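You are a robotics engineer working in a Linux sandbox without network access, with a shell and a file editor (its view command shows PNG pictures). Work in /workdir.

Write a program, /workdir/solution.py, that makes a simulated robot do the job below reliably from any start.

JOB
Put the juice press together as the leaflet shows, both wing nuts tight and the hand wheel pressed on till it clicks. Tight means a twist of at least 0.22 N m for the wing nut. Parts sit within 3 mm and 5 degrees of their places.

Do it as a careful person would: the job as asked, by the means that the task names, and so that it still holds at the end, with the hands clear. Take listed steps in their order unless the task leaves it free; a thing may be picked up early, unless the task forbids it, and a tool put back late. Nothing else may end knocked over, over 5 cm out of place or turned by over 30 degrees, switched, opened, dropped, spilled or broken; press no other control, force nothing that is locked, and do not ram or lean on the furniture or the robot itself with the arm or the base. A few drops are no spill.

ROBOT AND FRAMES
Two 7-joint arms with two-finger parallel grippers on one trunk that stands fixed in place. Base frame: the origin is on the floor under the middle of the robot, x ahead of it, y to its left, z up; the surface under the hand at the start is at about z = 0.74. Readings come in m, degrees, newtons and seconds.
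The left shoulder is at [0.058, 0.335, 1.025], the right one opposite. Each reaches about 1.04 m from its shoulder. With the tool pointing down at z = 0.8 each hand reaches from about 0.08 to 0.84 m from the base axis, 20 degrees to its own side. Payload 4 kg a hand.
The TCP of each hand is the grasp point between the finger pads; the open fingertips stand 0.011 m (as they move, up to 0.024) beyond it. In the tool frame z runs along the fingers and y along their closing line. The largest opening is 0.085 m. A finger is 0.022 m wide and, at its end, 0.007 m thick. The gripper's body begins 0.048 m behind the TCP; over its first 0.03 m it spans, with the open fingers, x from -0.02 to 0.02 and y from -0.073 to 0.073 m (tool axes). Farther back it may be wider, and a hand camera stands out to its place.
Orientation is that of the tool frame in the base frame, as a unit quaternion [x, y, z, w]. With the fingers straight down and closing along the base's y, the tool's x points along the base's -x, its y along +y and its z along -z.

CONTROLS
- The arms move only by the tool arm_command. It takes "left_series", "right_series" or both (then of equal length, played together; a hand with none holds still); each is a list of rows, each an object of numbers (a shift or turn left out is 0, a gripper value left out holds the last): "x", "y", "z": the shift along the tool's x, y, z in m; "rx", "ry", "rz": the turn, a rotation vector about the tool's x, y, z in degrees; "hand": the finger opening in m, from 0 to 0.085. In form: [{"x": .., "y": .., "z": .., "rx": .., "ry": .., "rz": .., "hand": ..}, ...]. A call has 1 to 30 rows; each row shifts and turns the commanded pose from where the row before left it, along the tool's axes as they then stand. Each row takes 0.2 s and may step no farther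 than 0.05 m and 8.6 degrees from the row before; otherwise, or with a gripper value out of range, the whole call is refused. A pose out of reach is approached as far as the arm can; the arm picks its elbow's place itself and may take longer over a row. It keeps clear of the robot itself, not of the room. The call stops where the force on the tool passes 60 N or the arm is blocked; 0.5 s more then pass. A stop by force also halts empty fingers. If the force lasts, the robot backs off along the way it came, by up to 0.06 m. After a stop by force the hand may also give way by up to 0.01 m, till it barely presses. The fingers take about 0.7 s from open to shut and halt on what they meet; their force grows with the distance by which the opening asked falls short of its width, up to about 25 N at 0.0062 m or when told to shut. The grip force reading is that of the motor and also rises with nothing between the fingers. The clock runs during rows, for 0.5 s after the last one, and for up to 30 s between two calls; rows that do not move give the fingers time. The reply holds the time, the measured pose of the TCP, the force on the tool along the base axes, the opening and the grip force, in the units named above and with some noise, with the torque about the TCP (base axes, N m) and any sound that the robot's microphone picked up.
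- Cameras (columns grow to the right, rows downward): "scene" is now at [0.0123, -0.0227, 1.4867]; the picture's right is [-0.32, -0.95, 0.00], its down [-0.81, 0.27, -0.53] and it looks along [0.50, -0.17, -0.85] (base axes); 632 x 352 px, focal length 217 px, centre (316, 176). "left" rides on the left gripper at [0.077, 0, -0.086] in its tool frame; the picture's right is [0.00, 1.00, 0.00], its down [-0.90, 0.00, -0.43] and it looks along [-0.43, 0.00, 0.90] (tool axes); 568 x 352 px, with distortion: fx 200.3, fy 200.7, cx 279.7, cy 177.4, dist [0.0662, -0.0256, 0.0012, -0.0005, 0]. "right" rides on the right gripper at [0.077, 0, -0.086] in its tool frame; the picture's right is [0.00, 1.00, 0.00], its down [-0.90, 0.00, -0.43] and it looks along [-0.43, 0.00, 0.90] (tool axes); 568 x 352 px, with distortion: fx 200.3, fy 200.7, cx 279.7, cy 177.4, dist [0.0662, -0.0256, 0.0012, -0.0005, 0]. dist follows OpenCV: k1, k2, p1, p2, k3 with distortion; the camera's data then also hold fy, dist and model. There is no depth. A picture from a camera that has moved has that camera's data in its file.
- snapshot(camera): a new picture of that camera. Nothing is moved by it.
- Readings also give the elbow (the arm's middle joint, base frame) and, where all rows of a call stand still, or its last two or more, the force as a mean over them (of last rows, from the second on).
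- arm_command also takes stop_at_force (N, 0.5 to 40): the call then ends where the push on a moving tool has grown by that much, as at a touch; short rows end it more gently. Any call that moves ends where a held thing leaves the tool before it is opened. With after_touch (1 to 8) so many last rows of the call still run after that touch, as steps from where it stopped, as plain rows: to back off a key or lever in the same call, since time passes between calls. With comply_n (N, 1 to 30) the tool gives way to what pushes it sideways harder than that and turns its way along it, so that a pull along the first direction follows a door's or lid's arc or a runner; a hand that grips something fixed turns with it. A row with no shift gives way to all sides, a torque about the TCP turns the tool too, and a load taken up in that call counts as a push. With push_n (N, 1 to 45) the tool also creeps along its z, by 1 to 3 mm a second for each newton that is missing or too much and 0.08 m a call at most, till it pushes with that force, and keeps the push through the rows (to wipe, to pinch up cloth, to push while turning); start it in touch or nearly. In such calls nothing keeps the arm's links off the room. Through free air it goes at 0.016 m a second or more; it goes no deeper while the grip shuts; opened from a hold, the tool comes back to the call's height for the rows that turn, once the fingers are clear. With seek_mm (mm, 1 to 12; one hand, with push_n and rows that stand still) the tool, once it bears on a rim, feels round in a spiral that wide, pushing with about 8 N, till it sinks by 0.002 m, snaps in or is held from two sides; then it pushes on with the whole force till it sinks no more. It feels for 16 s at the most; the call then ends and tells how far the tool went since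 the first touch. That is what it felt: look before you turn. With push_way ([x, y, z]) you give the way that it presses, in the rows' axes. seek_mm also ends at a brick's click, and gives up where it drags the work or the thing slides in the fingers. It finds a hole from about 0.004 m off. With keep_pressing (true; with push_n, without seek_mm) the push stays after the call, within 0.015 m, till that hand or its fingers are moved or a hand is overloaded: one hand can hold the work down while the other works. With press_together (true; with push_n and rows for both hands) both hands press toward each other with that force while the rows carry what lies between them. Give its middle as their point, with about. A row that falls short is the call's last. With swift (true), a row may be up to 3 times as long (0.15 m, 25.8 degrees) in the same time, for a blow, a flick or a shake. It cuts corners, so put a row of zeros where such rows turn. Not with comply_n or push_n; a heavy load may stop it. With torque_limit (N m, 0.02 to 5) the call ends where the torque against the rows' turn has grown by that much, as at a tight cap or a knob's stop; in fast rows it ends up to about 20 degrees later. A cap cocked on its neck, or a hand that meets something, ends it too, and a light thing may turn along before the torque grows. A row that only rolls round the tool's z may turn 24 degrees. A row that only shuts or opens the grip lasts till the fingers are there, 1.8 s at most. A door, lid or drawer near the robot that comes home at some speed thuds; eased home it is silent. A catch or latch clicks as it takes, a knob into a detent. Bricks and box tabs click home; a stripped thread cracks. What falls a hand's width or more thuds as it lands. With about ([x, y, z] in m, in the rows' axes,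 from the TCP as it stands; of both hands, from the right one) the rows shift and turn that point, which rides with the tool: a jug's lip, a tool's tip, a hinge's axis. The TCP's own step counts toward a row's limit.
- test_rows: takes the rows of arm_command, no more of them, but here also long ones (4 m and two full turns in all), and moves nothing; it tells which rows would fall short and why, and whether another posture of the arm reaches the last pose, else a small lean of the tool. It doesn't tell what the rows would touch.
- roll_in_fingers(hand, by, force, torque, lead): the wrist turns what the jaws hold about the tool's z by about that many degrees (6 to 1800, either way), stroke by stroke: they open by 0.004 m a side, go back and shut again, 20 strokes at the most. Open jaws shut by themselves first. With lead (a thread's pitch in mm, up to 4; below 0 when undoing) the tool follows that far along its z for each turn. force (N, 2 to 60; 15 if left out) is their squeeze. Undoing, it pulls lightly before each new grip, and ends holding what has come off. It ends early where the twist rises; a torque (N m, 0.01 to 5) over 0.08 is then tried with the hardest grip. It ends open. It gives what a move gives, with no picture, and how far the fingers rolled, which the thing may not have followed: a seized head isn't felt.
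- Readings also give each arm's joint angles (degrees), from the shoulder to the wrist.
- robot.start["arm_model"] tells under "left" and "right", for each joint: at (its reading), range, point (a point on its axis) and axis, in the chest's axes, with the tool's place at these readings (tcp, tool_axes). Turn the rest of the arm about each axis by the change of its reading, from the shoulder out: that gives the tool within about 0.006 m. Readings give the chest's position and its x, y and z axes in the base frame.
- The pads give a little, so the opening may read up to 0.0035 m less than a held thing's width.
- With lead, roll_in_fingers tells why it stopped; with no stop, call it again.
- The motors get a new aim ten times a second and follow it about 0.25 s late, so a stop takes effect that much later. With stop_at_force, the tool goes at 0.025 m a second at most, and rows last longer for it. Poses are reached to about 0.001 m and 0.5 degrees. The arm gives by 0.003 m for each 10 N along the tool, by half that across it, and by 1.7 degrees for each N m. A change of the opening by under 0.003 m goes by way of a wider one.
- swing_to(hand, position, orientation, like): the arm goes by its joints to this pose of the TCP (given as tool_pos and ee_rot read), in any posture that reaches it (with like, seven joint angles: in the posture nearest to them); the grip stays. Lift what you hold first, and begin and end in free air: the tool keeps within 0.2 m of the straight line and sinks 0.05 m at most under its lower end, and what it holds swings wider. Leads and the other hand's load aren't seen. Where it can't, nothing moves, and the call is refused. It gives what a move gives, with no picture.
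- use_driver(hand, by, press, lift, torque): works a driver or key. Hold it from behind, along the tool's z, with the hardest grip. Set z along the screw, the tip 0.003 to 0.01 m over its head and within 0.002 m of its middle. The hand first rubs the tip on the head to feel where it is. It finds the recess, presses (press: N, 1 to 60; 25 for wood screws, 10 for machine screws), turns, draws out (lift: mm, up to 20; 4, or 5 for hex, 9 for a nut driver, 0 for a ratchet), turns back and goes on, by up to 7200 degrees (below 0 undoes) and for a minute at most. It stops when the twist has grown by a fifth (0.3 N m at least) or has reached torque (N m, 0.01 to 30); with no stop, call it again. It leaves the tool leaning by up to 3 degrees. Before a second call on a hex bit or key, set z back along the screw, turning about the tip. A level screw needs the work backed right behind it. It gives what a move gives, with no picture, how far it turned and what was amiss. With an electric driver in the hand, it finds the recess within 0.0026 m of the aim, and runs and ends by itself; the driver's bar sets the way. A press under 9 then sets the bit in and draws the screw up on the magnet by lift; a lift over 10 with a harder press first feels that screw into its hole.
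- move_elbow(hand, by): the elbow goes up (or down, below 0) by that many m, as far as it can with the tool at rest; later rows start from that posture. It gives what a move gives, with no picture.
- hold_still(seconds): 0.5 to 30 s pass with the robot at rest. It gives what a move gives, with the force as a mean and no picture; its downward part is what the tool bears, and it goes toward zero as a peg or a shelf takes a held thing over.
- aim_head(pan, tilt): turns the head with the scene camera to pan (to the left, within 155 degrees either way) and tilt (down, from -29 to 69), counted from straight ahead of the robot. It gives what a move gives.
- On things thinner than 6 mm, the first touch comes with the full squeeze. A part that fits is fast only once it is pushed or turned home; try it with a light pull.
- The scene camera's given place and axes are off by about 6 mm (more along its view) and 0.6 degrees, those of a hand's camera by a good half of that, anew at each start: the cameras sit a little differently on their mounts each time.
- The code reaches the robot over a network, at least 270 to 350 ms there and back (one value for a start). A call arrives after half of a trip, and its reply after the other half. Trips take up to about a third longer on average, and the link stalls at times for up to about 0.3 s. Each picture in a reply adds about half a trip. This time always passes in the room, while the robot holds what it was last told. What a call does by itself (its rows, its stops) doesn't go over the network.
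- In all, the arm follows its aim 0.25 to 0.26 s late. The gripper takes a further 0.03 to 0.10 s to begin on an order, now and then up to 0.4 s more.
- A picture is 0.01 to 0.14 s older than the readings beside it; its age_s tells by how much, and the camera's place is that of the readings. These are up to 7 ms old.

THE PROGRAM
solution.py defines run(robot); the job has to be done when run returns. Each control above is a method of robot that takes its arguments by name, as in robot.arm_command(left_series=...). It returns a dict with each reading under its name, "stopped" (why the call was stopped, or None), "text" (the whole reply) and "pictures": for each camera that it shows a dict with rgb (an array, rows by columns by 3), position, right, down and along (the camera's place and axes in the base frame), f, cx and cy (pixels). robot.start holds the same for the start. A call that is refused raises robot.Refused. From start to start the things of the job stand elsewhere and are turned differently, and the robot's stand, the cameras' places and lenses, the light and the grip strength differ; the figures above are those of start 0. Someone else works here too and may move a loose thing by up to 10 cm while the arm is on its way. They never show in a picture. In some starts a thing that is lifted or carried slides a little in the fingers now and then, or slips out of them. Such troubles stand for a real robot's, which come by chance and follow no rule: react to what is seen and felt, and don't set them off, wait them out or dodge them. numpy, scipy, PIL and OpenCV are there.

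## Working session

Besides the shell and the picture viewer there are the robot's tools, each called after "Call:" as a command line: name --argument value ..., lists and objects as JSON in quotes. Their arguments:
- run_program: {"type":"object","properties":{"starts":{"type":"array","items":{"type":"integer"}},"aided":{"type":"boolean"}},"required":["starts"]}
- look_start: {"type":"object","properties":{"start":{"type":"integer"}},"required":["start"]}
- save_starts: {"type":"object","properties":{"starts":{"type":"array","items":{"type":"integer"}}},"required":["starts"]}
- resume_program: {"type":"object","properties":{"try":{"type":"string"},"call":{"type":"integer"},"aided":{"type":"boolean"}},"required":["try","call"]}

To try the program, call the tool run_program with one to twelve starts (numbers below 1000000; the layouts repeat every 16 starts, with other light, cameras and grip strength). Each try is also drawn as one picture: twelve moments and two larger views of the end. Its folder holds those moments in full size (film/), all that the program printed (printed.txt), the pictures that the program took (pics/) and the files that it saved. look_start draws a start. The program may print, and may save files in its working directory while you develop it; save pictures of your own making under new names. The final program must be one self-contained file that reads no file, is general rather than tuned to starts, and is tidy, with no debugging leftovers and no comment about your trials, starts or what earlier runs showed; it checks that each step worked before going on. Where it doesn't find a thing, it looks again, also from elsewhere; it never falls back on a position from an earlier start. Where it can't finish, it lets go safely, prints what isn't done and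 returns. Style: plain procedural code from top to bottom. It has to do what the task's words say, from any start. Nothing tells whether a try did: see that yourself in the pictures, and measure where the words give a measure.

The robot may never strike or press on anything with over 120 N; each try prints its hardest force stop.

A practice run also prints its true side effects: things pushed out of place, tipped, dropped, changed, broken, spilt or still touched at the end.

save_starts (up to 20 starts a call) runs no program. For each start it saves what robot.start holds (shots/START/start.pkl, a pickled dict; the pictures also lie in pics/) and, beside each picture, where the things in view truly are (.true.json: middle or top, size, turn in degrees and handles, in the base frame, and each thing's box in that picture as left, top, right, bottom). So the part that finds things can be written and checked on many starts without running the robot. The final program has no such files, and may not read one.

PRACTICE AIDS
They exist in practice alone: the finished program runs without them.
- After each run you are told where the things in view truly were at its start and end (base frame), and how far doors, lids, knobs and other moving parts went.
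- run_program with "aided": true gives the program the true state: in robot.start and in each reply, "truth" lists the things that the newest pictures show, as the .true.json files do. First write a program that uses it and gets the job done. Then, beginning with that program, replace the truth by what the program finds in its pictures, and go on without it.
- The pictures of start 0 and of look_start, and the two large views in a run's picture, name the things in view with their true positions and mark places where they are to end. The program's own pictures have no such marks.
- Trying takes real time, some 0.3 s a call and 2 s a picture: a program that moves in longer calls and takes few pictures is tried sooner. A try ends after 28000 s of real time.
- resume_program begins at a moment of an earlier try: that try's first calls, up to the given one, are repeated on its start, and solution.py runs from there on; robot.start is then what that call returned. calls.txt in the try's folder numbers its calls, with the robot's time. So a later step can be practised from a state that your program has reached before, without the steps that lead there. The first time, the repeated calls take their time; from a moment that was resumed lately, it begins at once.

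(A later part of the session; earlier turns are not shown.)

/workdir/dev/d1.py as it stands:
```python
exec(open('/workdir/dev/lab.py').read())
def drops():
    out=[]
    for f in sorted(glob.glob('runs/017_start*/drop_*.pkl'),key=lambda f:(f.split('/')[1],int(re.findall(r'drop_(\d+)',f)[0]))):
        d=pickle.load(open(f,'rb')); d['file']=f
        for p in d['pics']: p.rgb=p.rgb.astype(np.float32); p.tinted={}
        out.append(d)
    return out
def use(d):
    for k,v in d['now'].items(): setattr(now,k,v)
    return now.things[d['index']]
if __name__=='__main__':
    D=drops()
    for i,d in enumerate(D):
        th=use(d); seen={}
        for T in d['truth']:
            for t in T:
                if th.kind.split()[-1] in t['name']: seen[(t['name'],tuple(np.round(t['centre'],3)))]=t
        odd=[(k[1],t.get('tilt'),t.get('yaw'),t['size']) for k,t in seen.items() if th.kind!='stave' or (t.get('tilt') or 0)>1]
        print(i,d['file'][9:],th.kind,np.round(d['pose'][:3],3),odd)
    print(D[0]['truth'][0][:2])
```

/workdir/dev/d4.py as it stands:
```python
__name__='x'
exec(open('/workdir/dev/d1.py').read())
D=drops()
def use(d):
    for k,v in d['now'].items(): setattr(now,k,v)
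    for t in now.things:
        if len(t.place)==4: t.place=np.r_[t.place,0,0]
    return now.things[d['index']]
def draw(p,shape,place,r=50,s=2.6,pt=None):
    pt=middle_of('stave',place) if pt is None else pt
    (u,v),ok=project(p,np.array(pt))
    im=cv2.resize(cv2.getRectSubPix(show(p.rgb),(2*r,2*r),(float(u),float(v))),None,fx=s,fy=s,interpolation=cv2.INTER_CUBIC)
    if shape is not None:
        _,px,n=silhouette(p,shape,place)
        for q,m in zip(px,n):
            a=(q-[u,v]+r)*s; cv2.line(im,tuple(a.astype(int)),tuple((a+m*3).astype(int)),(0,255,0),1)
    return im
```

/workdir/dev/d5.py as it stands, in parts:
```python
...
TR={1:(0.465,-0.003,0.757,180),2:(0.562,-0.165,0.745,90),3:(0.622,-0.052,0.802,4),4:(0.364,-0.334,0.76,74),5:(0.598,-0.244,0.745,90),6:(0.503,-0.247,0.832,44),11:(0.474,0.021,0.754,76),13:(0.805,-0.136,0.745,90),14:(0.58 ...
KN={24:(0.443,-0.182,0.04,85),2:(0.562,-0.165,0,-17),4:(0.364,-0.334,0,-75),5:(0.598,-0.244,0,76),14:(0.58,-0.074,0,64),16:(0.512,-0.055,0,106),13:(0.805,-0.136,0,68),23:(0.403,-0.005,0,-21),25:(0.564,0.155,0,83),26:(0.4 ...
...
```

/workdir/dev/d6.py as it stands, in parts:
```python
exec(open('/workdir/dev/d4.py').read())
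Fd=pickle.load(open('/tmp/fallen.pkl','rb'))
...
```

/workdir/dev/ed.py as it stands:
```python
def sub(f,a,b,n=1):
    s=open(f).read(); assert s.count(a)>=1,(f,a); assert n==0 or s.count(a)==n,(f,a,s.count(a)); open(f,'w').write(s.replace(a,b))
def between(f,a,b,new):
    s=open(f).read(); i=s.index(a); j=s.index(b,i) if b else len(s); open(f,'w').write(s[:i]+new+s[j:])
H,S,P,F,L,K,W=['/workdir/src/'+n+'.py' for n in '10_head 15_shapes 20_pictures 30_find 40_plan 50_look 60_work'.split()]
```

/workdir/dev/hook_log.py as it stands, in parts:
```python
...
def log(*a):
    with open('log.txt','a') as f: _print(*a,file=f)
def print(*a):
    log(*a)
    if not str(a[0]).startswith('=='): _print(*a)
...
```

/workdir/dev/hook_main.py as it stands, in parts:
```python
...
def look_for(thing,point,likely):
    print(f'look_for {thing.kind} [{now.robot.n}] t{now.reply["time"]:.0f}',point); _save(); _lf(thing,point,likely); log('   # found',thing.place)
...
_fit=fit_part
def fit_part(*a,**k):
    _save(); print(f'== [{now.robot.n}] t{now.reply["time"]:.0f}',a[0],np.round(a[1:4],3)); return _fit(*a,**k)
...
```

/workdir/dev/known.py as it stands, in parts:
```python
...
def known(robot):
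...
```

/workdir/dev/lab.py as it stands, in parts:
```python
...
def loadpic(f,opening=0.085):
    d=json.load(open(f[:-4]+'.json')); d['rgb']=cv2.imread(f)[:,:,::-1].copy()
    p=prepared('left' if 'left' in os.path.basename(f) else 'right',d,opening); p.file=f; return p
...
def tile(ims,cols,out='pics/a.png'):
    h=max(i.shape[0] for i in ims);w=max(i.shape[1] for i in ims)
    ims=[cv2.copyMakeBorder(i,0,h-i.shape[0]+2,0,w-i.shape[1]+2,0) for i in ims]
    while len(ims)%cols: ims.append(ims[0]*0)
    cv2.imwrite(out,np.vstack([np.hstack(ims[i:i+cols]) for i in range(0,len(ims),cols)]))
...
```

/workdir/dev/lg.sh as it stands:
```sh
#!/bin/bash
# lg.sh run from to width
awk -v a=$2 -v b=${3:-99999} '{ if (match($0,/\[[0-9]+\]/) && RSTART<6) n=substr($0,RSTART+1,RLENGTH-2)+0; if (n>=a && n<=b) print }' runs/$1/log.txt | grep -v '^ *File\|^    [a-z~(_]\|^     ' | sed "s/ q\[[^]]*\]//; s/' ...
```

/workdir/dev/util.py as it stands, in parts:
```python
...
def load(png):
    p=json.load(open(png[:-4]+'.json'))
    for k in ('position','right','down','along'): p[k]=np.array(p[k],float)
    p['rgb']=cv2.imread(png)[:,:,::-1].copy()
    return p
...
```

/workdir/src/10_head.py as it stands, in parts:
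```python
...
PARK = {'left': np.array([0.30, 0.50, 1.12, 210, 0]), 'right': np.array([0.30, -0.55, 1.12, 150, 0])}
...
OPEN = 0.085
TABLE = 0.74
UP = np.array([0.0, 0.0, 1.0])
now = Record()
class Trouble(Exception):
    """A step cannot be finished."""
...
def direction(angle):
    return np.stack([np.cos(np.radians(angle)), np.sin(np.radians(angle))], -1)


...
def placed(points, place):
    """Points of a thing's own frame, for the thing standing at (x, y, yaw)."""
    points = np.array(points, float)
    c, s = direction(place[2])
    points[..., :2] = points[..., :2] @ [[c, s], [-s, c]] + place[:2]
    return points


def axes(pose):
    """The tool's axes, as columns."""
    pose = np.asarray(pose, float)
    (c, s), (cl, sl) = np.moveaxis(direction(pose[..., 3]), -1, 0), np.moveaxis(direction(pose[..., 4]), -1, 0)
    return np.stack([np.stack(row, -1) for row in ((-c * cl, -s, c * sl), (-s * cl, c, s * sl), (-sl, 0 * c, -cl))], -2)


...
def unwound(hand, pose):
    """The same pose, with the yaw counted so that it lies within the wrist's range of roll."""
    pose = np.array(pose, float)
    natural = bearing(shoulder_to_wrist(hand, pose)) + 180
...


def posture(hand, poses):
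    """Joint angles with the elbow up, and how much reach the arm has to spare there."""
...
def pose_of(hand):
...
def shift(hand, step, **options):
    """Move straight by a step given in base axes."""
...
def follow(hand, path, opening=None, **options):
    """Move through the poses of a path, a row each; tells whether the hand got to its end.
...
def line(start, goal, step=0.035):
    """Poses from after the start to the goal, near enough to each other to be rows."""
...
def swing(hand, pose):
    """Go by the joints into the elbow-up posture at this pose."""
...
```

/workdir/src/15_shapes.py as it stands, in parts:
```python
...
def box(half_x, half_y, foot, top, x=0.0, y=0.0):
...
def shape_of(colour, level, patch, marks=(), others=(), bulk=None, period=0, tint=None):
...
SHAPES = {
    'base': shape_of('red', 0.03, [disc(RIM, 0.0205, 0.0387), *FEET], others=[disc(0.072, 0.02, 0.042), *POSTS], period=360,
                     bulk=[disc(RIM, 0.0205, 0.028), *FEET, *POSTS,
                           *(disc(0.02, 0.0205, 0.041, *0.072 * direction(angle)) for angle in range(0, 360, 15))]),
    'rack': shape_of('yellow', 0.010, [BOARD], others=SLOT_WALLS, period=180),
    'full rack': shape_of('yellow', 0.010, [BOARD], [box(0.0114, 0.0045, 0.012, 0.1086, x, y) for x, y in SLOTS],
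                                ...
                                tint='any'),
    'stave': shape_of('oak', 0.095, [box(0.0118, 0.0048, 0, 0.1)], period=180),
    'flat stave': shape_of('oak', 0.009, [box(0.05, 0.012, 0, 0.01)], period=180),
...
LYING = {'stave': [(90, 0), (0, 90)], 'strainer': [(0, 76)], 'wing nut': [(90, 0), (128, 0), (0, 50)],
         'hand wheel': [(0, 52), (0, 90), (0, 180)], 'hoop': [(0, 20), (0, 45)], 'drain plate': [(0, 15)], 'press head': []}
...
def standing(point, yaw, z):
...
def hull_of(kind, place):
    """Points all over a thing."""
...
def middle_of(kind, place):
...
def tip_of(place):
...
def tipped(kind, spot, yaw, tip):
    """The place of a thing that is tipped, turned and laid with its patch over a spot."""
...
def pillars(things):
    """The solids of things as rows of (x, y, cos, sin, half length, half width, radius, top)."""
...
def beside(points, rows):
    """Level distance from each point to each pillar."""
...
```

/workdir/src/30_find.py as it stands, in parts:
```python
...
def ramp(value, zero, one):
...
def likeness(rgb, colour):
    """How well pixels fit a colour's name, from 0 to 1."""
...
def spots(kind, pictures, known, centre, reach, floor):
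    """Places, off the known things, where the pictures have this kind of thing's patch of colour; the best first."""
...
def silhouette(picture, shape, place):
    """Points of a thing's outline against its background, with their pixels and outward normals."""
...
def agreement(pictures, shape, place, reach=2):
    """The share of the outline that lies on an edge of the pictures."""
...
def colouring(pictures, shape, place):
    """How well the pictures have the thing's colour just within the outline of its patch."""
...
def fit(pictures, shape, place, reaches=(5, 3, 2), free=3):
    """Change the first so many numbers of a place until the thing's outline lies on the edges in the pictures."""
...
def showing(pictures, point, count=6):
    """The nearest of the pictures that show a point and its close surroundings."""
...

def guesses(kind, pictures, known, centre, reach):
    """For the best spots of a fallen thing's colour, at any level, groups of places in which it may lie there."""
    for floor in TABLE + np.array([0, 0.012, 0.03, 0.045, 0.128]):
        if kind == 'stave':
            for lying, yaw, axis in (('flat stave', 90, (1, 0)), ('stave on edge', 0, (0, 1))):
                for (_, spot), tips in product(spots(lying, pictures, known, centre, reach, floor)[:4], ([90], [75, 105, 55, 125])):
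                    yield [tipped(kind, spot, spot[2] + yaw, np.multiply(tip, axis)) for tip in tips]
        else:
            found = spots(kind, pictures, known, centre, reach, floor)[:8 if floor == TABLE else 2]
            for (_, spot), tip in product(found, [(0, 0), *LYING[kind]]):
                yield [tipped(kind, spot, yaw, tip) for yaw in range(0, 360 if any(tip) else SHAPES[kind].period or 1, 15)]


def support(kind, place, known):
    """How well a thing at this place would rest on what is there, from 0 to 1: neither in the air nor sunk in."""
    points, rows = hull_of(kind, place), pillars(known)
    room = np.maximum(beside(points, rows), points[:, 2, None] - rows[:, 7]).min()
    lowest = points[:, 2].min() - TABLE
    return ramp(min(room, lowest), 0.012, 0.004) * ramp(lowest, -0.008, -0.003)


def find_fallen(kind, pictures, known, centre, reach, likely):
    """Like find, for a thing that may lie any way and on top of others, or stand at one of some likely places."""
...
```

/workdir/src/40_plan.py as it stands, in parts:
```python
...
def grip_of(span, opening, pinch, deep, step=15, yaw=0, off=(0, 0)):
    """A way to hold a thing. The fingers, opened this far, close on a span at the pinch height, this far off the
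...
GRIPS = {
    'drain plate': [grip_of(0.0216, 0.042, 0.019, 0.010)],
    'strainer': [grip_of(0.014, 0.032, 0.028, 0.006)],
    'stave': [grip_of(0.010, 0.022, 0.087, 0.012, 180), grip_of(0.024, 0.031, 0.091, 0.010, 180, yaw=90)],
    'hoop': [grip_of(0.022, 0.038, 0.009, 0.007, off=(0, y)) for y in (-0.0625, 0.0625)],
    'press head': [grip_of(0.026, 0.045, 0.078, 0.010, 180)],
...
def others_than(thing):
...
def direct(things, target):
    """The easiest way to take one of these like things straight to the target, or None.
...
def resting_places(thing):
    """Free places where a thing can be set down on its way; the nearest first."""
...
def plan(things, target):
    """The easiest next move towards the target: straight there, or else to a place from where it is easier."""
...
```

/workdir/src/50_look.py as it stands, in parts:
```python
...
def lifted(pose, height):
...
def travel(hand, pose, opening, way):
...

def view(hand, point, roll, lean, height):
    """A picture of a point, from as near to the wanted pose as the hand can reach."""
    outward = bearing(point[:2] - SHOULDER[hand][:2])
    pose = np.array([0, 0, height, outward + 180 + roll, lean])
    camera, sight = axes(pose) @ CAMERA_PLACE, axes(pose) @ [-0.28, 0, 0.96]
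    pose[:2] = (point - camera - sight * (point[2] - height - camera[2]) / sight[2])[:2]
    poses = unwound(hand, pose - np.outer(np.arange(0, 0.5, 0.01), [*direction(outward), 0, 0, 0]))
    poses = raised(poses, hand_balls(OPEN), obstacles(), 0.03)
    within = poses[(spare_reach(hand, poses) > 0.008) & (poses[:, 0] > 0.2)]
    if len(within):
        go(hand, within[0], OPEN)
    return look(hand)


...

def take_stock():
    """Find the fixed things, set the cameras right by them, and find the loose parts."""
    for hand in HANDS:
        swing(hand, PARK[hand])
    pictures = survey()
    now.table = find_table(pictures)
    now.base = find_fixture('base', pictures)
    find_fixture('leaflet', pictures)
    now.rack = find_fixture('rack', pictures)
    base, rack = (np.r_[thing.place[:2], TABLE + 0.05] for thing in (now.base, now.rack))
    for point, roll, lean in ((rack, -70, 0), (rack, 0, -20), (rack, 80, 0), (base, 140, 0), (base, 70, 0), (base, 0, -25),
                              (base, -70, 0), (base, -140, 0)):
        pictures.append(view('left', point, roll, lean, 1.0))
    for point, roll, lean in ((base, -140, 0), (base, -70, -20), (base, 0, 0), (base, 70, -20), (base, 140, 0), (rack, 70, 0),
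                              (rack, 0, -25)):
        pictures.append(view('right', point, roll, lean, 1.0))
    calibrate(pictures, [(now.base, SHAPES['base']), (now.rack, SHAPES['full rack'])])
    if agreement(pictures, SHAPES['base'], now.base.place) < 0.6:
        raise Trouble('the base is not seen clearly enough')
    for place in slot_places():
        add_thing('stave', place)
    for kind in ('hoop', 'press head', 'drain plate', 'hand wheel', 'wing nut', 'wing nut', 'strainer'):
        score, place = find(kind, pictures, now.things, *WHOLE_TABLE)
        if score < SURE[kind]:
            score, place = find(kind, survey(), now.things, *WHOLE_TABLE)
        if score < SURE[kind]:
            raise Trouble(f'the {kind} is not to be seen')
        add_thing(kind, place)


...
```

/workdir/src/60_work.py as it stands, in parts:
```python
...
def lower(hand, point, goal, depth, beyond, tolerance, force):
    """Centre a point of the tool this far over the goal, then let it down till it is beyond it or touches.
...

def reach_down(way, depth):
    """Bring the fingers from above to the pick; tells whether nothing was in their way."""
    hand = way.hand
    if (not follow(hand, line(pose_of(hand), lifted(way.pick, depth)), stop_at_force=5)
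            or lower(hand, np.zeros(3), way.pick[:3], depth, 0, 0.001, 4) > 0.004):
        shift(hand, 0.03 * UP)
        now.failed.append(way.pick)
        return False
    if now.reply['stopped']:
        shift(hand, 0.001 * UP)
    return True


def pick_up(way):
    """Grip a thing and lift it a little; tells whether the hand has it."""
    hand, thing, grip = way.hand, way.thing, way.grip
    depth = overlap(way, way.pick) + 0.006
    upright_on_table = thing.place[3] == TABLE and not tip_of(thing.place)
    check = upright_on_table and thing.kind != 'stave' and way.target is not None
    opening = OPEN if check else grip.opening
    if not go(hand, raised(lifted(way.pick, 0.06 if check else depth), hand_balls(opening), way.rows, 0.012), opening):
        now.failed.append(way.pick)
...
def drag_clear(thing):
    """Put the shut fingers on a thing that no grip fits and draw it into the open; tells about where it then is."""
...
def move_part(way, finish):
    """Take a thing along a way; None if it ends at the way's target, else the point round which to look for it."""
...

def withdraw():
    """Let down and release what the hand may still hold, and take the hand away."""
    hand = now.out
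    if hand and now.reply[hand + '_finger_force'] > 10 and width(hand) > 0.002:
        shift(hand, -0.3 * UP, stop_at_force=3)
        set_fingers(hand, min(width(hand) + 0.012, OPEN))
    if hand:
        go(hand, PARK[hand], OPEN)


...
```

```bash
cd /workdir; dev/lg.sh 018_start17 52 62 230 | grep -v ' pic \|view>'; echo ...;  dev/lg.sh 018_start17 102 108 230 | grep -v ' pic \|view>'; grep 'find_fallen\|found' runs/018_start17/log.txt | cut -c1-170; echo ...; dev/lg.sh 018_start17 280 326 200 | grep -v ' pic \|view>'|head -48; grep -h 'out of reach' runs/018_*/log.txt | cut -c1-330
```

```text
 [52] t129.6 go>travel r 299.1 -551.0 1119.2 y150.0 l0.1 s-0.2 F[0.2,-0.1,0.0] w85.2 
 [53] t133.8 go>travel l 382.5 156.0 833.1 y149.9 l-0.1 s-0.0 F[0.0,0.3,0.0] w85.3 
 # find ('drain plate', 0.81, array([0.3826, 0.157 , 4.4631, 0.74 , 0. , 0. ]))
 [55] t135.7 pick_up>set_finge l 382.5 156.1 833.2 y149.9 l-0.1 s-0.0 F[0.2,0.1,-0.8] w42.4 
 [56] t137.8 pick_up>reach_dow l 382.0 155.2 799.9 y154.3 l0.0 s-0.1 F[-0.2,0.1,-0.2] w42.4 {sf: 5} 
 [57] t138.9 lower>centre l 382.4 156.5 800.3 y154.3 l0.0 s-0.1 F[0.3,0.4,0.5] w42.4 {sf: 5} 
 [58] t140.8 g>lower l 382.9 156.5 772.2 y154.3 l0.0 s-0.1 F[-1.2,0.0,0.8] w42.4 {sf: 4} 
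 # lower gap -1.0 off [ 0.8 -0. ]
 [59] t142.2 pick_up>set_finge l 382.9 156.4 772.5 y154.3 l0.0 s-0.1 F[0.2,-0.2,0.0] w0.0 
 [60] t143.8 let_go>set_finge l 382.9 156.5 772.4 y154.3 l0.0 s-0.1 F[-0.5,-0.9,-0.7] w42.2 
 [61] t144.9 pick_up>let_go l 381.5 156.9 805.7 y154.3 l-0.1 s-0.1 F[0.2,0.2,-0.1] w42.2 
look_for drain plate [61] t145 [0.3826 0.157 0.755 ]
 [62] t150.3 go>travel l 338.4 144.0 910.6 y16.3 l18.1 s-0.1 F[-0.4,-0.6,-0.4] w85.2 
...
 [102] t239.0 move_part>let_go l 411.7 -109.5 825.2 y180.1 l0.0 s0.2 F[-0.1,0.8,0.2] w32.6 
== [102] t239 stave [ 0. -0.062 0. ]
 # plan stave left cost 2.51 span 0.024 from [ 0.6385 0.2592 107.8381 0.752 0. 0. ] to [ 0.5213 -0.1721 -0.0002 0.768 0. 0. ] pick [ 0.6364 0.2586 0.8584 197.8381 -8. ] put [ 0.5213 -0.1699 0.8744 89.9998 -8. ]
 [103] t244.0 go>travel l 635.4 258.9 887.2 y197.8 l-8.0 s-0.0 F[-1.1,-1.0,-0.9] w31.8 
 [104] t245.1 pick_up>reach_dow l 635.1 258.7 883.3 y197.6 l-8.0 s-0.0 F[0.2,-0.2,-0.2] w31.8 {sf: 5} 
 [105] t246.1 lower>centre l 636.8 258.2 884.0 y197.6 l-8.0 s-0.0 F[0.3,-0.2,0.6] w31.8 {sf: 5} 
 [106] t247.9 g>lower l 636.9 257.2 868.6 y197.6 l-8.0 s-0.0 F[-0.2,0.5,-0.5] w31.8 {sf: 4} row 1: TOUCH 
 # lower gap 10.2 off [ 0.9 -1. ]
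 [107] t248.9 pick_up>reach_dow l 636.6 257.4 897.5 y197.6 l-8.0 s-0.0 F[-0.1,0.2,-0.5] w31.8 
look_for stave [107] t249 [0.6385 0.2592 0.802 ]
 [108] t254.5 go>travel l 628.0 250.8 911.9 y37.8 l18.0 s0.0 F[0.1,-0.4,-0.1] w84.9 
   # find_fallen ('drain plate', 0.82, array([  0.3387,   0.1288, -17.3298,   0.74  ,   0.    ,   0.    ]), array([0.3387, 0.1288, 0.755 ]))
   # find_fallen ('drain plate', 0.83, array([  0.3385,   0.1287, -25.0954,   0.74  ,   0.    ,   0.    ]), array([0.3385, 0.1287, 0.755 ]))
   # found [  0.3385   0.1287 -25.0954   0.74     0.       0.    ]
   # find_fallen ('stave', 0.4, array([  0.6364,   0.2621, 106.7254,   0.7486,   0.5565,  -1.8992]), array([0.6373, 0.2606, 0.7986]))
   # find_fallen ('stave', 0.41, array([  0.6364,   0.262 , 106.7471,   0.7486,   0.5576,  -1.9192]), array([0.6374, 0.2606, 0.7986]))
   # find_fallen ('stave', 0.41, array([  0.6364,   0.2619, 106.9386,   0.7486,   0.5   ,  -1.8864]), array([0.6373, 0.2605, 0.7986]))
   # found [  0.6364   0.2619 106.9386   0.7486   0.       0.    ]
   # find_fallen ('stave', 0.69, array([  0.6017,  -0.0068, 215.9378,   0.7448,  90.    ,   0.    ]), array([0.5724, 0.0336, 0.7448]))
   # find_fallen ('stave', 0.7, array([  0.6019,  -0.0067, 215.8877,   0.7448,  90.    ,   0.    ]), array([0.5726, 0.0338, 0.7448]))
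   # found [  0.6019  -0.0067 215.8877   0.7448  90.       0.    ]
   # find_fallen ('stave', 0.43, array([  0.5843,   0.1551, 120.4759,   0.7579,  19.5516,  87.7683]), array([0.569 , 0.2027, 0.758 ]))
   # find_fallen ('stave', 0.34, array([ 0.5494,  0.244 , 98.4263,  0.7463, 88.4872, 14.7519]), array([0.597 , 0.2594, 0.7465]))
   # find_fallen ('stave', 0.41, array([  0.5492,   0.244 , 103.836 ,   0.7458,  89.9618,   6.5876]), array([0.5968, 0.2595, 0.7456]))
   # find_fallen ('stave', 0.4, array([  0.5493,   0.2441, 104.2325,   0.7458,  90.0979,   5.949 ]), array([0.5969, 0.2596, 0.7456]))
   # find_fallen ('stave', 0.41, array([  0.5495,   0.244 , 104.5381,   0.7457,  89.8228,   5.4741]), array([0.5971, 0.2595, 0.7457]))
   # found [  0.5495   0.244  104.5381   0.7457  89.8228   5.4741]
...
 [280] t679.7 move_part>pick_up l 584.3 198.6 872.9 y108.0 l-0.0 s-0.2 F[-0.4,-0.7,0.1] w10.3 
 [281] t683.8 go>travel l 467.2 -78.5 979.2 y59.7 l-0.3 s0.0 F[-0.3,-0.6,0.0] w10.3 
 [282] t688.2 lower>centre l 466.0 -82.1 885.4 y59.7 l-0.1 s0.1 F[-0.3,-1.0,-0.8] w10.3 {sf: 5} 
 [283] t689.3 lower>centre l 467.9 -79.0 888.5 y59.7 l-0.3 s0.0 F[-0.2,-1.0,-1.1] w10.3 {sf: 5} 
 [284] t690.3 lower>centre l 467.4 -80.5 888.0 y59.7 l-0.1 s0.1 F[0.4,0.3,-0.3] w10.3 {sf: 5} 
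 [285] t692.4 g>lower l 466.6 -79.9 870.3 y59.7 l-0.1 s0.1 F[-0.3,-0.9,0.7] w10.3 {sf: 10} row 1: TOUCH 
 # lower gap 2.8 off [-0.4 0.1]
 [286] t693.6 let_go>set_finge l 466.7 -78.8 870.0 y59.7 l-0.1 s0.1 F[0.0,0.1,-0.1] w21.5 
 [287] t694.6 move_part>let_go l 466.7 -78.7 907.6 y59.7 l-0.3 s0.0 F[-0.8,-0.2,-0.1] w21.5 
== [287] t695 stave [ 0.031 0.054 150. ]
 # plan stave left cost 0.22 span 0.01 from [ 0.663 0.1831 107.8381 0.752 0. 0. ] to [ 0.5523 -0.0564 149.9998 0.768 0. 0. ] pick [ 0.663 0.1831 0.8515 107.8381 0. ] put [ 0.5523 -0.0564 0.8675 149.99
 [288] t698.3 go>travel l 663.2 182.2 883.5 y108.0 l0.2 s0.1 F[-0.5,-0.3,0.1] w21.5 
 [289] t699.4 pick_up>reach_dow l 663.4 182.2 883.0 y108.0 l0.3 s0.0 F[0.6,-1.6,0.3] w21.5 {sf: 5} 
 [290] t701.5 g>lower l 661.5 183.3 849.7 y108.0 l0.3 s0.1 F[0.6,-0.9,-0.1] w21.5 {sf: 4} 
 # lower gap -1.8 off [-1. 0.6]
 [291] t702.7 pick_up>set_finge l 661.7 183.1 850.2 y108.0 l0.3 s0.0 F[-0.1,0.0,-0.2] w10.1 
 [292] t703.7 move_part>pick_up l 662.6 183.0 870.1 y108.0 l0.3 s0.1 F[-0.7,-0.4,-0.8] w10.1 
 [293] t707.4 go>travel l 551.0 -57.0 978.9 y149.9 l-0.2 s-0.3 F[1.0,0.4,0.4] w0.0 ['heard: thud']
look_for stave [293] t707 [ 0.5514 -0.0566 0.76 ]
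 [294] t708.4 go>travel l 551.1 -56.7 979.4 y149.9 l-0.2 s-0.3 F[0.4,-0.5,0.8] w0.0 row 1: the held thing left the tool 
 [295] t713.2 go>travel l 300.5 499.1 1119.2 y210.2 l-0.2 s0.2 F[0.6,-0.2,0.4] w85.3 
 [296] t715.5 go>swing l 300.2 500.0 1120.3 y210.1 l-0.2 s0.1 F[-0.2,-0.3,-0.5] w85.3 
 [297] t717.1 go>travel l 299.7 499.0 1120.3 y210.1 l0.2 s-0.3 F[0.2,0.8,-0.2] w85.3 
 [298] t721.5 go>travel r 540.2 -97.3 929.4 y74.5 l17.9 s-0.3 F[0.6,0.3,-0.4] w85.1 
 [300] t725.6 go>travel r 592.2 -66.4 909.3 y164.6 l18.0 s0.2 F[0.6,0.3,0.5] w85.1 
 [302] t730.0 go>travel r 563.3 -15.2 978.5 y254.6 l18.0 s0.2 F[0.5,0.0,0.3] w85.1 
 [304] t734.1 go>travel r 511.5 -44.4 977.3 y344.4 l18.0 s-0.2 F[0.8,1.1,-0.4] w85.1 
 # find_fallen ('stave', 0.69, array([ 0.6017, -0.0068, 215.9378, 0.7448, 90. , 0. ]), array([0.5724, 0.0336, 0.7448]))
 [306] t747.4 go>travel r 299.8 -548.7 1117.6 y149.9 l0.1 s-0.2 F[-0.2,0.4,-0.5] w85.1 
 [307] t754.2 go>travel l 517.7 19.2 978.5 y14.6 l17.8 s0.2 F[-0.1,-0.4,-0.8] w85.3 
 [309] t758.7 go>travel l 549.4 2.3 978.2 y104.3 l17.9 s0.1 F[-0.4,-0.6,0.3] w85.3 
 [311] t763.2 go>travel l 605.8 56.0 911.8 y194.5 l17.9 s0.0 F[-0.6,0.0,0.0] w85.3 
 [313] t767.8 go>travel l 557.8 83.9 910.3 y284.7 l18.1 s-0.1 F[-0.4,0.3,-0.2] w85.3 
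 # find_fallen ('stave', 0.7, array([ 0.6019, -0.0067, 215.8877, 0.7448, 90. , 0. ]), array([0.5726, 0.0338, 0.7448]))
 # found [ 0.6019 -0.0067 215.8877 0.7448 90. 0. ]
 # plan stave right cost 7.01 span 0.024 from [ 0.6019 -0.0067 215.8877 0.7448 90. 0. ] to None pick [ 0.5477 0.0683 0.7676 305.8877 30. ] put -60.0
 [315] t777.4 go>travel l 297.1 499.8 1118.8 y209.8 l0.1 s0.1 F[0.7,-0.1,0.6] w85.3 
 [316] t784.0 go>travel r 548.3 66.6 783.1 y305.7 l30.1 s0.1 F[0.2,0.3,-0.1] w35.6 
 [317] t785.0 pick_up>reach_dow r 547.6 68.0 782.2 y305.7 l30.1 s0.1 F[-0.5,0.0,0.2] w35.6 {sf: 5} 
 [318] t786.4 g>lower r 547.7 68.0 768.1 y305.7 l30.1 s0.1 F[0.5,-0.6,0.4] w35.6 {sf: 4} 
 # lower gap 0.5 off [-0.4 -0.7]
 [319] t787.6 pick_up>set_finge r 547.6 68.0 768.3 y305.7 l30.1 s0.1 F[0.1,-0.4,0.0] w23.9 
 [320] t788.9 move_part>pick_up r 548.0 68.1 787.3 y305.7 l30.1 s0.1 F[0.4,-0.1,-0.1] w23.9 
 [321] t798.1 go>travel r 478.1 150.4 856.0 y180.4 l-59.9 s0.1 F[-0.4,0.7,-0.3] w23.9 
 [322] t799.1 lower>centre r 477.0 150.4 852.5 y180.3 l-59.8 s0.2 F[0.0,-0.2,-0.1] w23.9 {sf: 5} 
 [323] t801.3 g>lower r 478.1 150.8 831.5 y180.2 l-59.8 s0.1 F[-0.4,-0.5,0.2] w23.9 {sf: 3} row 1: TOUCH 
 # lower gap -1.0 off [0.4 0.4]
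 [324] t802.5 let_go>set_finge r 478.2 150.7 831.5 y180.2 l-59.8 s0.1 F[-1.1,1.0,0.0] w34.7 
  [141] t339.9 go>travel l 434.4 58.7 979.5 y150.9 l7.6 s0.2 F[0.8,0.3,0.1] T[0.0,-0.01,0.01] w24.2 q[175,-55,94,82,49,97,-48]   ['left hand out of reach, approached as far as the arm can: row 10 (row 10: joint 1 at its end (1 is at the shoulder); short by 0.025 m and 4.0 degrees)']
```

```bash
cd /workdir; cat > dev/f1.py <<'E'
exec(open('/workdir/dev/lab.py').read())
W=pickle.load(open('dev/world.pkl','rb'))
for s,T in W.items():
    K={t.kind:t for t in T}; h=hull_of('press head',K['press head'].place); h=h[h[:,2]>0.785]
    print(s,'to base %.3f centre %.3f'%(beside(h,pillars([K['base']])).min(),np.linalg.norm(h[:,:2]-K['base'].place[:2],axis=1).min()),'rack %.3f'%beside(h,pillars([K['rack']])).min(),[ (t.kind[:6],round(float(beside(h,pillars([t])).min()),3)) for t in T if t.kind in GRIPS and t.kind!='press head' and beside(h,pillars([t])).min()<0.04])
for f in sorted(glob.glob('runs/018*/log.txt')+glob.glob('runs/015*/log.txt')):
    o=[]
    for l in open(f):
        m=re.search(r'\[(\d+)\] t\S+ (\S+) ([lr]) (\S+) (\S+) (\S+) y(\S+) l(\S+) .*q(\[[^]]*\])',l)
        if not m: continue
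        q=eval(m[9]); hand='left' if m[3]=='l' else 'right'
        pose=unwound(hand,np.array([float(m[4])/1e3,float(m[5])/1e3,float(m[6])/1e3,float(m[7]),float(m[8])]))
        n=posture(hand,pose)[0][0]
        if ('travel' in m[2] or '>go' in m[2]) and abs(q[0]-n[0])>45: o.append(f'{m[1]}{m[3]}:{q[0]-n[0]:.0f}/{q[1]}')
    print(f[5:16],' '.join(o))
E
python dev/f1.py
```

```text
0 to base 0.052 centre 0.144 rack 0.231 []
2 to base 0.027 centre 0.134 rack 0.326 []
3 to base 0.105 centre 0.197 rack 0.253 []
4 to base -0.066 centre 0.026 rack 0.188 []
5 to base 0.043 centre 0.178 rack 0.304 []
6 to base 0.225 centre 0.361 rack 0.425 []
7 to base 0.256 centre 0.391 rack 0.544 []
8 to base 0.095 centre 0.198 rack 0.344 []
9 to base 0.104 centre 0.240 rack 0.421 []
10 to base 0.016 centre 0.108 rack 0.101 []
11 to base 0.039 centre 0.131 rack 0.270 []
12 to base 0.055 centre 0.191 rack 0.344 []
13 to base 0.181 centre 0.311 rack 0.471 []
14 to base 0.010 centre 0.102 rack 0.258 []
15 to base 0.161 centre 0.293 rack 0.420 []
015_start11 
015_start13 
015_start2/ 
015_start5/ 11r:57/0
018_start17 125r:78/0 186r:84/-1 225r:72/0 306r:68/0 326r:113/-36 354r:102/-42 356r:128/-37 358r:112/-34
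018_start20 
018_start25 96l:49/-6 105r:56/1 106l:52/-21 122l:84/-16 136l:144/-45 141l:139/-55 142l:112/-40 175r:87/-5 192l:53/-6
018_start26 166l:46/-5 232l:76/-12 287l:87/-18
```

```bash
cd /workdir; cat > /tmp/e.py <<'E'
exec(open('/workdir/dev/ed.py').read())
sub(L,"grip_of(0.024, 0.031, 0.091","grip_of(0.024, 0.0325, 0.091")
between(F,"def guesses(","def support(",'''def guesses(kind, pictures, known, centre, reach):
    """For the best spots of a fallen thing's colour, at any level, groups of places in which it may lie there."""
    for floor in TABLE + np.array([0, 0.012, 0.03, 0.045, 0.128]):
        found = spots(kind, pictures, known, centre, reach, floor)[:8 if floor == TABLE else 2]
        for (_, spot), tip in product(found, [(0, 0), *(() if kind == 'stave' else LYING[kind])]):
            yield [tipped(kind, spot, yaw, tip) for yaw in range(0, 360 if any(tip) else SHAPES[kind].period or 1, 15)]
        for lying, yaw, axis in (('flat stave', 90, (1, 0)), ('stave on edge', 0, (0, 1))) if kind == 'stave' else ():
            for (_, spot), tips in product(spots(lying, pictures, known, centre, reach, floor)[:4], ([90], [75, 105, 55, 125])):
                yield [tipped(kind, spot, spot[2] + yaw, np.multiply(tip, axis)) for tip in tips]


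''')
between(K,"def go(","def view(",'''def wound_up(hand):
    """Whether the shoulder has turned far away from the elbow-up posture."""
    return abs(now.reply[hand + '_joint angles'][0] - posture(hand, pose_of(hand))[0][0, 0]) > 55


def go(hand, pose, opening, way=None):
    """Take a hand over everything to a pose, with the other one out of the way; tells whether it got there.
    With a way, it carries its thing. An arm that winds itself up is set right by its joints."""
    if now.out not in (None, hand) and not go(now.out, PARK[now.out], OPEN):
        raise Trouble(f'the {now.out} hand does not get out of the way')
    now.out = hand
    if travel(hand, pose, opening, way) and (way or not wound_up(hand)):
        return True
    if not travel(hand, PARK[hand], opening, way):
        shift(hand, max(1.15 - pose_of(hand)[2], 0) * UP)
    if pose_of(hand)[2] > 1.05:
        swing(hand, PARK[hand])
    return travel(hand, pose, opening, way)


''')
between(W,"def reach_down(","def pick_up(",'''def reach_down(way, depth):
    """Bring the fingers from above to the pick, or a little beside it if one of them meets an edge; tells whether
    they got there."""
    hand = way.hand
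    if follow(hand, line(pose_of(hand), lifted(way.pick, depth)), stop_at_force=5):
        for aside in (0, 0.003, -0.003):
            if lower(hand, np.zeros(3), way.pick[:3] + aside * axes(way.pick)[:, 1], depth, 0, 0.001, 4) < 0.004:
                if now.reply['stopped']:
                    shift(hand, 0.001 * UP)
                return True
            shift(hand, 0.006 * UP)
    shift(hand, 0.03 * UP)
    now.failed.append(way.pick)
    return False


''')
between(W,"def fit_part(","def withdraw(",'''def bring(loose, target, finish):
    """Take one of these like things to a target, whatever happens to it on the way, and give that thing."""
    now.failed = []
    for _ in range(9):
        way = plan(loose, target)
        thing = way.thing if way else loose[0]
        loose = [thing]
        point = move_part(way, finish if way.target is target else seat) if way else drag_clear(thing)
        if point is not None:
            look_for(thing, point, [thing.place, target, *(resting_places(thing) if thing.kind == 'stave' else ())])
            continue
        thing.place = way.target.copy()
        if thing.kind == 'wing nut':
            thing.place[2] = pose_of(way.hand)[3]
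        if way.target is target:
            return thing
    raise Trouble(f'the {thing.kind} could not be brought to its place')


def loose_parts(*kinds):
    return [thing for thing in now.things if thing.kind in kinds and not thing.fitted]


def clear_base():
    """Set the head further off if its bar hangs over the base."""
    for head in loose_parts('press head'):
        hull = hull_of(head.kind, head.place)
        if beside(hull[hull[:, 2] > TABLE + 0.05], pillars([now.base])).min() < 0.004:
            ways = [way for way in (direct([head], place) for place in resting_places(head)[:30]) if way]
            if not ways:
                raise Trouble('the press head is in the way, with no room for it elsewhere')
            rooms = [beside(hull_of(head.kind, way.target), way.rows).min() for way in ways]
            bring([head], ways[np.argmin([way.cost + ramp(room, 0.08, 0.03) for way, room in zip(ways, rooms)])].target, seat)


def fit_part(kind, x, y, yaw, height, finish=seat):
    """Take a loose part of this kind to a place given in the base's frame."""
    target = standing(placed((x, y), now.base.place), now.base.place[2] + yaw, TABLE + height)
    bring(loose_parts(kind), target, finish).fitted = True


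''')
sub(W,"def loose_parts(*kinds):\n    return [thing for thing in now.things if thing.kind in kinds and","def loose_parts(kind):\n    return [thing for thing in now.things if thing.kind == kind and")
sub(W,"        take_stock()\n","        take_stock()\n        clear_base()\n")
E
python /tmp/e.py
cat > dev/f2.py <<'E'
# offline look_for test: run, state call, picture calls
exec(open('/workdir/dev/lab.py').read())
def load(run,call,kind=None):
    vars(now).update(pickle.load(open(f'runs/{run}/state_{call}.pkl','rb')))
def rp(run,a,b):
    fs=[f for f in sorted(glob.glob(f'runs/{run}/pics/*.png')) if 'scene' not in f]
    return fs
E
ls runs/018_start25/pics | tr '\n' ' ' | cut -c1-900; ls runs/018_start25; grep ' pic ' runs/018_start25/log.txt | tr -d ' \n' | sed 's/pic//g'
```

```text
000_left.json 000_left.png 000_right.json 000_right.png 000_scene.json 000_scene.png 006_right.json 006_right.png 009_right.json 009_right.png 011_right.json 011_right.png 014_right.json 014_right.png 018_left.json 018_left.png 020_left.json 020_left.png 023_left.json 023_left.png 025_left.json 025_left.png 028_left.json 028_left.png 030_left.json 030_left.png 033_left.json 033_left.png 035_left.json 035_left.png 038_left.json 038_left.png 040_left.json 040_left.png 043_left.json 043_left.png 045_left.json 045_left.png 051_right.json 051_right.png 053_right.json 053_right.png 056_right.json 056_right.png 058_right.json 058_right.png 061_right.json 061_right.png 063_right.json 063_right.png 066_right.json 066_right.png 069_right.json 069_right.png 088_left.json 088_left.png 113_left.json 113_left.png 115_left.json 115_left.png 117_left.json 117_left.png 120_left.json 120_left.png 124_righ
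calls.txt
film
film.png
log.txt
pics
printed.txt
solution.py
state_134.pkl
state_148.pkl
state_51.pkl
state_66.pkl
state_80.pkl
state_86.pkl
[4]right[6]right[8]right[10]right[13]left[15]left[17]left[19]left[21]left[23]left[25]left[27]left[29]left[31]left[33]left[35]left[39]right[41]right[43]right[45]right[47]right[49]right[51]right[53]right[69]left[89]left[91]left[93]left[95]left[98]right[100]right[102]right[104]right[107]left[109]left[111]left[113]left[115]left[117]left[119]left[121]left[150]left[152]left[154]left[156]left[159]left[161]left[163]left[165]left[168]right[170]right[172]right[174]right[177]left[179]left[181]left[183]left[185]left[187]left[189]left[191]left
```

```bash
cd /workdir; cat > dev/f2.py <<'E'
# offline look_for test: python dev/f2.py run statecall kind x y [n pictures]
exec(open('/workdir/dev/lab.py').read())
def runpics(run):
    fs=[f for f in sorted(glob.glob(f'runs/{run}/pics/*.png')) if 'scene' not in f and '/000_' not in f]
    ns=[int(m) for m in re.findall(r'\[(\d+)\] pic',open(f'runs/{run}/log.txt').read())]
    return fs,ns
def state(run,call): vars(now).update(pickle.load(open(f'runs/{run}/state_{call}.pkl','rb')))
if __name__=='__main__':
  for run,call,idx,pt in (('018_start25',148,(0.4891,0.2462),(0.4004,0.3994)),('018_start17',325,(0.6019,-0.0067),(0.5003,0.1504)),('018_start20',239,None,(0.4502,-0.0514))):
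    fs,ns=runpics(run); print(run,len(fs),len(ns)); state(run,call)
    P=[loadpic(f) for f,n in zip(fs,ns) if n>call][:4]
    th=[t for t in now.things if t.kind=='stave' and (tip_of(t.place) if idx is None else np.linalg.norm(t.place[:2]-idx)<0.002)][0]
    if not P: continue
    t0=time.time(); s,p=find_fallen('stave',P,others_than(th),np.array(pt),0.25,[th.place]); print(s,p,time.time()-t0)
E
python dev/f2.py
```

```text
018_start25 61 61
0.5321734918725572 [ 0.4004  0.3996 88.5405  0.7365 -0.0303  0.0134] 7.806162357330322
018_start17 82 82
0.5392815615902983 [ 0.5021  0.1509 89.9     0.74    0.      0.    ] 8.516107559204102
018_start20 63 63
0.35951320240729706 [  0.4505  -0.0517 121.5602   0.736   -0.0818   0.0797] 7.472095012664795
```

```bash
cd /workdir; cat > dev/f3.py <<'E'
__name__='x'
exec(open('/workdir/dev/f2.py').read())
src=open('dev/d4.py').read(); exec(src[src.index('def draw'):])
ims=[]
for run,call,pl in (('018_start25',148,(0.4004,0.3996,88.5)),('018_start17',325,(0.5021,0.1509,89.9)),('018_start20',239,(0.4505,-0.0517,121.5))):
    fs,ns=runpics(run); state(run,call)
    P=[loadpic(f) for f,n in zip(fs,ns) if n>call][:4]; p=standing(pl,pl[2],TABLE); sh=SHAPES['stave']
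    p=fit(P,sh,p,(4,2))
    print(run,p,[ (round(agreement([q],sh,p),2),round(float(colouring([q],sh,p)),2)) for q in P],agreement(P,sh,p),colouring(P,sh,p),len(showing(P,middle_of('stave',p))))
    ims+=[draw(q,sh,p,r=60,s=2.5) for q in P]
tile(ims,4)
E
python dev/f3.py
```

```text
018_start25 [ 0.4004  0.3996 88.4595  0.74    0.      0.    ] [(np.float64(0.83), 0.76), (np.float64(0.79), 0.47), (np.float64(0.79), 0.46), (np.float64(0.81), 0.59)] 0.8215111980614164 0.5743664910346512 4
018_start17 [ 0.5021  0.1509 89.9008  0.74    0.      0.    ] [(np.float64(0.74), 1.0), (np.float64(0.84), 0.46), (np.float64(0.82), 0.36), (np.float64(0.85), 0.72)] 0.8274982220038659 0.6517408578401918 4
018_start20 [  0.4503  -0.0517 122.0516   0.74     0.       0.    ] [(np.float64(0.76), 0.44), (np.float64(0.71), 0.13), (np.float64(0.68), 0.43), (np.float64(0.81), 0.75)] 0.7550723419914886 0.4464497911742027 4
```

View /workdir/pics/a.png

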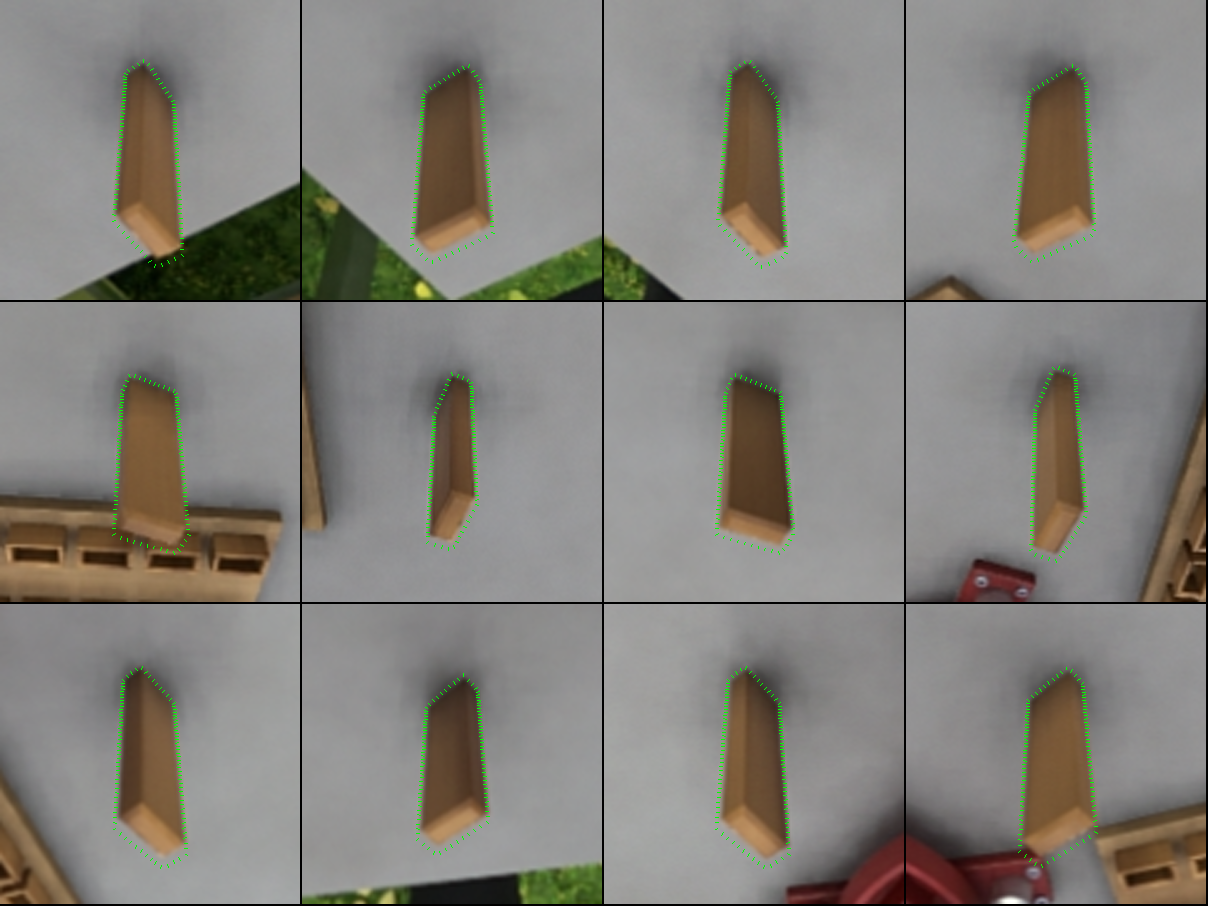

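```bash
cd /workdir; python - <<'E'
exec(open('/workdir/dev/ed.py').read())
sub(S,"shape_of('oak', 0.095, [box(0.0118, 0.0048, 0, 0.1)], period=180)","shape_of('oak', 0.095, [box(0.0118, 0.0048, 0.002, 0.098)], period=180, bulk=[box(0.012, 0.005, 0, 0.1)])")
E
cat > dev/f4.py <<'E'
__name__='x'
exec(open('/workdir/dev/f2.py').read())
exec(open('/workdir/dev/d5.py').read().split('def one')[0])
cases=[]
for run,call,idx,pt in (('018_start25',148,(0.4891,0.2462),(0.4004,0.3994,0.79)),('018_start17',325,(0.6019,-0.0067),(0.502,0.1504,0.79)),('018_start20',239,None,(0.4502,-0.0514,0.79)),('018_start25',86,(0.4999,0.0465),(0.5,0.046,0.802)),('018_start17',107,(0.6385,0.2592),(0.638,0.26,0.802)),('018_start17',293,(0.663,0.1831),(0.5724,0.0336,0.745))):
    cases.append((run,call,idx,pt))
cases+=[2,4,13,14,16,23,25,26,27,9]
def one(c):
    if isinstance(c,int):
        d=D[c]; th=use(d); known=[t for t in now.things if t is not th and t.place[0]<1.5]; P=d['pics']; pt=TR[c][:3]; cen=d['pose'][:2]
        for j,tr in KN.items():
            if j<c and D[j]['file'].split('/')[1]==d['file'].split('/')[1]:
                k=D[j]['now']['things'][D[j]['index']].kind
                if k=='stave':
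                    for dd in (-0.035,-0.018,0,0.018,0.035): known.append(Record(kind='hand wheel',place=standing(np.array(tr[:2])+dd*direction(tr[3]),0,0.735+tr[2])))
                else: known.append(Record(kind=k,place=standing(tr,0,0.74)))
        if th.kind!='stave': return None
    else:
        run,call,idx,pt=c; fs,ns=runpics(run); state(run,call); P=[loadpic(f) for f,n in zip(fs,ns) if n>call][:4]; cen=np.array(pt[:2])
        th=[t for t in now.things if t.kind=='stave' and (tip_of(t.place) if idx is None else np.linalg.norm(t.place[:2]-idx)<0.002)][0]; known=others_than(th)
    rec=[]; old=globals()['support']
    def sup(kind,place,known):
        s=old(kind,place,known); seen=showing(P,middle_of(kind,place)); sh=SHAPES['stave']; px=[]
        for q in seen:
            _,pixels,normal=silhouette(q,Record(seen=sh.patch,others=[]),place); cc,rr=(pixels-2*normal).round().astype(int).T; px.append(q.rgb[rr,cc])
        rec.append(dict(ok=np.linalg.norm(middle_of(kind,place)-pt)<0.008,s=s*ramp(len(seen),-1,3)*(1 if tuple(place[4:]) in [(0,0),*LYING['stave']] else .85),a=agreement(seen,sh,place),px=np.vstack(px).astype(np.float32),place=place)); return s
    globals()['support']=sup
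    find_fallen('stave',P,known,cen,0.25,[th.place]); globals()['support']=old
    return c,rec
import __main__; __main__.one=one; one.__module__='__main__'
with Pool(2) as Pl: R=[r for r in Pl.map(one,cases,1) if r]
pickle.dump(R,open('/tmp/stavecand.pkl','wb'))
E
time python dev/f4.py; cat > dev/f5.py <<'E'
exec(open('/workdir/dev/lab.py').read())
R=pickle.load(open('/tmp/stavecand.pkl','rb'))
def sat(px): return (px[:,0]-px[:,2])/(px.sum(1)+0.1)
V={'oak':lambda px:ramp(likeness(px,'oak').mean(),.12,.5),'yel':lambda px:ramp(likeness(px,'yellow').mean(),.3,.8),
   'sat':lambda px:ramp((likeness(px,'yellow')*ramp(sat(px),0.08,0.2)).mean(),.15,.6)}
for c,rec in R:
    o=str(c if isinstance(c,int) else c[:2]).ljust(22)
    for n,f in V.items():
        sc=[(r['s']*r['a']*f(r['px']),r) for r in rec]
        o+=f" {n} {max([s for s,r in sc if r['ok']]+[0]):.2f}/{max([s for s,r in sc if not r['ok']]+[0]):.2f}"
    for ok in (True,False):
        b=[x for x in sc if x[1]['ok']==ok]
        if b: r=max(b,key=lambda x:x[0])[1]; o+=f" | a{r['a']:.2f} sat{np.percentile(sat(r['px']),[25,50,75]).round(2)} z{middle_of('stave',r['place'])[2]:.3f}"
    print(o)
E
python dev/f5.py
```

```text
('018_start25', 148)   oak 0.71/0.40 yel 0.92/0.40 sat 0.92/0.40 | a0.92 sat[0.17 0.18 0.2 ] z0.790 | a0.40 sat[0.17 0.18 0.2 ] z0.757
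('018_start17', 325)   oak 0.71/0.41 yel 0.91/0.50 sat 0.91/0.50 | a0.91 sat[0.17 0.19 0.22] z0.790 | a0.58 sat[0.14 0.16 0.2 ] z0.758
('018_start20', 239)   oak 0.54/0.35 yel 0.75/0.38 sat 0.81/0.38 | a0.81 sat[0.16 0.18 0.2 ] z0.790 | a0.44 sat[0.16 0.18 0.22] z0.747
('018_start25', 86)    oak 0.36/0.23 yel 0.37/0.23 sat 0.37/0.24 | a0.37 sat[0.21 0.24 0.25] z0.802 | a0.29 sat[0.   0.24 0.27] z0.811
('018_start17', 107)   oak 0.45/0.31 yel 0.45/0.33 sat 0.45/0.33 | a0.45 sat[0.18 0.22 0.24] z0.802 | a0.38 sat[0.16 0.18 0.23] z0.747
('018_start17', 293)   oak 0.74/0.53 yel 0.74/0.53 sat 0.74/0.53 | a0.74 sat[0.17 0.2  0.22] z0.745 | a0.53 sat[0.17 0.19 0.22] z0.752
2                      oak 0.87/0.40 yel 0.83/0.39 sat 0.87/0.44 | a0.96 sat[0.16 0.17 0.18] z0.745 | a0.53 sat[0.16 0.17 0.18] z0.752
4                      oak 0.76/0.62 yel 0.76/0.50 sat 0.76/0.56 | a0.89 sat[0.17 0.18 0.19] z0.761 | a0.56 sat[0.17 0.18 0.19] z0.745
13                     oak 0.68/0.36 yel 0.68/0.36 sat 0.68/0.36 | a0.91 sat[0.19 0.2  0.22] z0.745 | a0.48 sat[0.2  0.21 0.21] z0.752
14                     oak 0.83/0.50 yel 0.83/0.50 sat 0.83/0.50 | a0.83 sat[0.19 0.2  0.21] z0.757 | a0.50 sat[0.2  0.2  0.21] z0.752
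16                     oak 0.92/0.76 yel 0.92/0.76 sat 0.92/0.76 | a0.92 sat[0.19 0.2  0.21] z0.745 | a0.90 sat[0.19 0.2  0.21] z0.758
23                     oak 0.81/0.41 yel 0.81/0.41 sat 0.81/0.41 | a0.81 sat[0.15 0.17 0.18] z0.752 | a0.41 sat[0.17 0.2  0.22] z0.764
25                     oak 0.68/0.43 yel 0.68/0.43 sat 0.68/0.45 | a0.68 sat[0.17 0.19 0.2 ] z0.745 | a0.45 sat[0.16 0.19 0.2 ] z0.757
26                     oak 0.88/0.59 yel 0.88/0.55 sat 0.86/0.50 | a0.88 sat[0.15 0.16 0.17] z0.745 | a0.69 sat[0.14 0.16 0.17] z0.757
27                     oak 0.65/0.81 yel 0.65/0.81 sat 0.65/0.81 | a0.65 sat[0.18 0.19 0.22] z0.764 | a0.96 sat[0.16 0.17 0.18] z0.746
real	1m17.638s
user	2m24.848s
sys	0m1.317s
```

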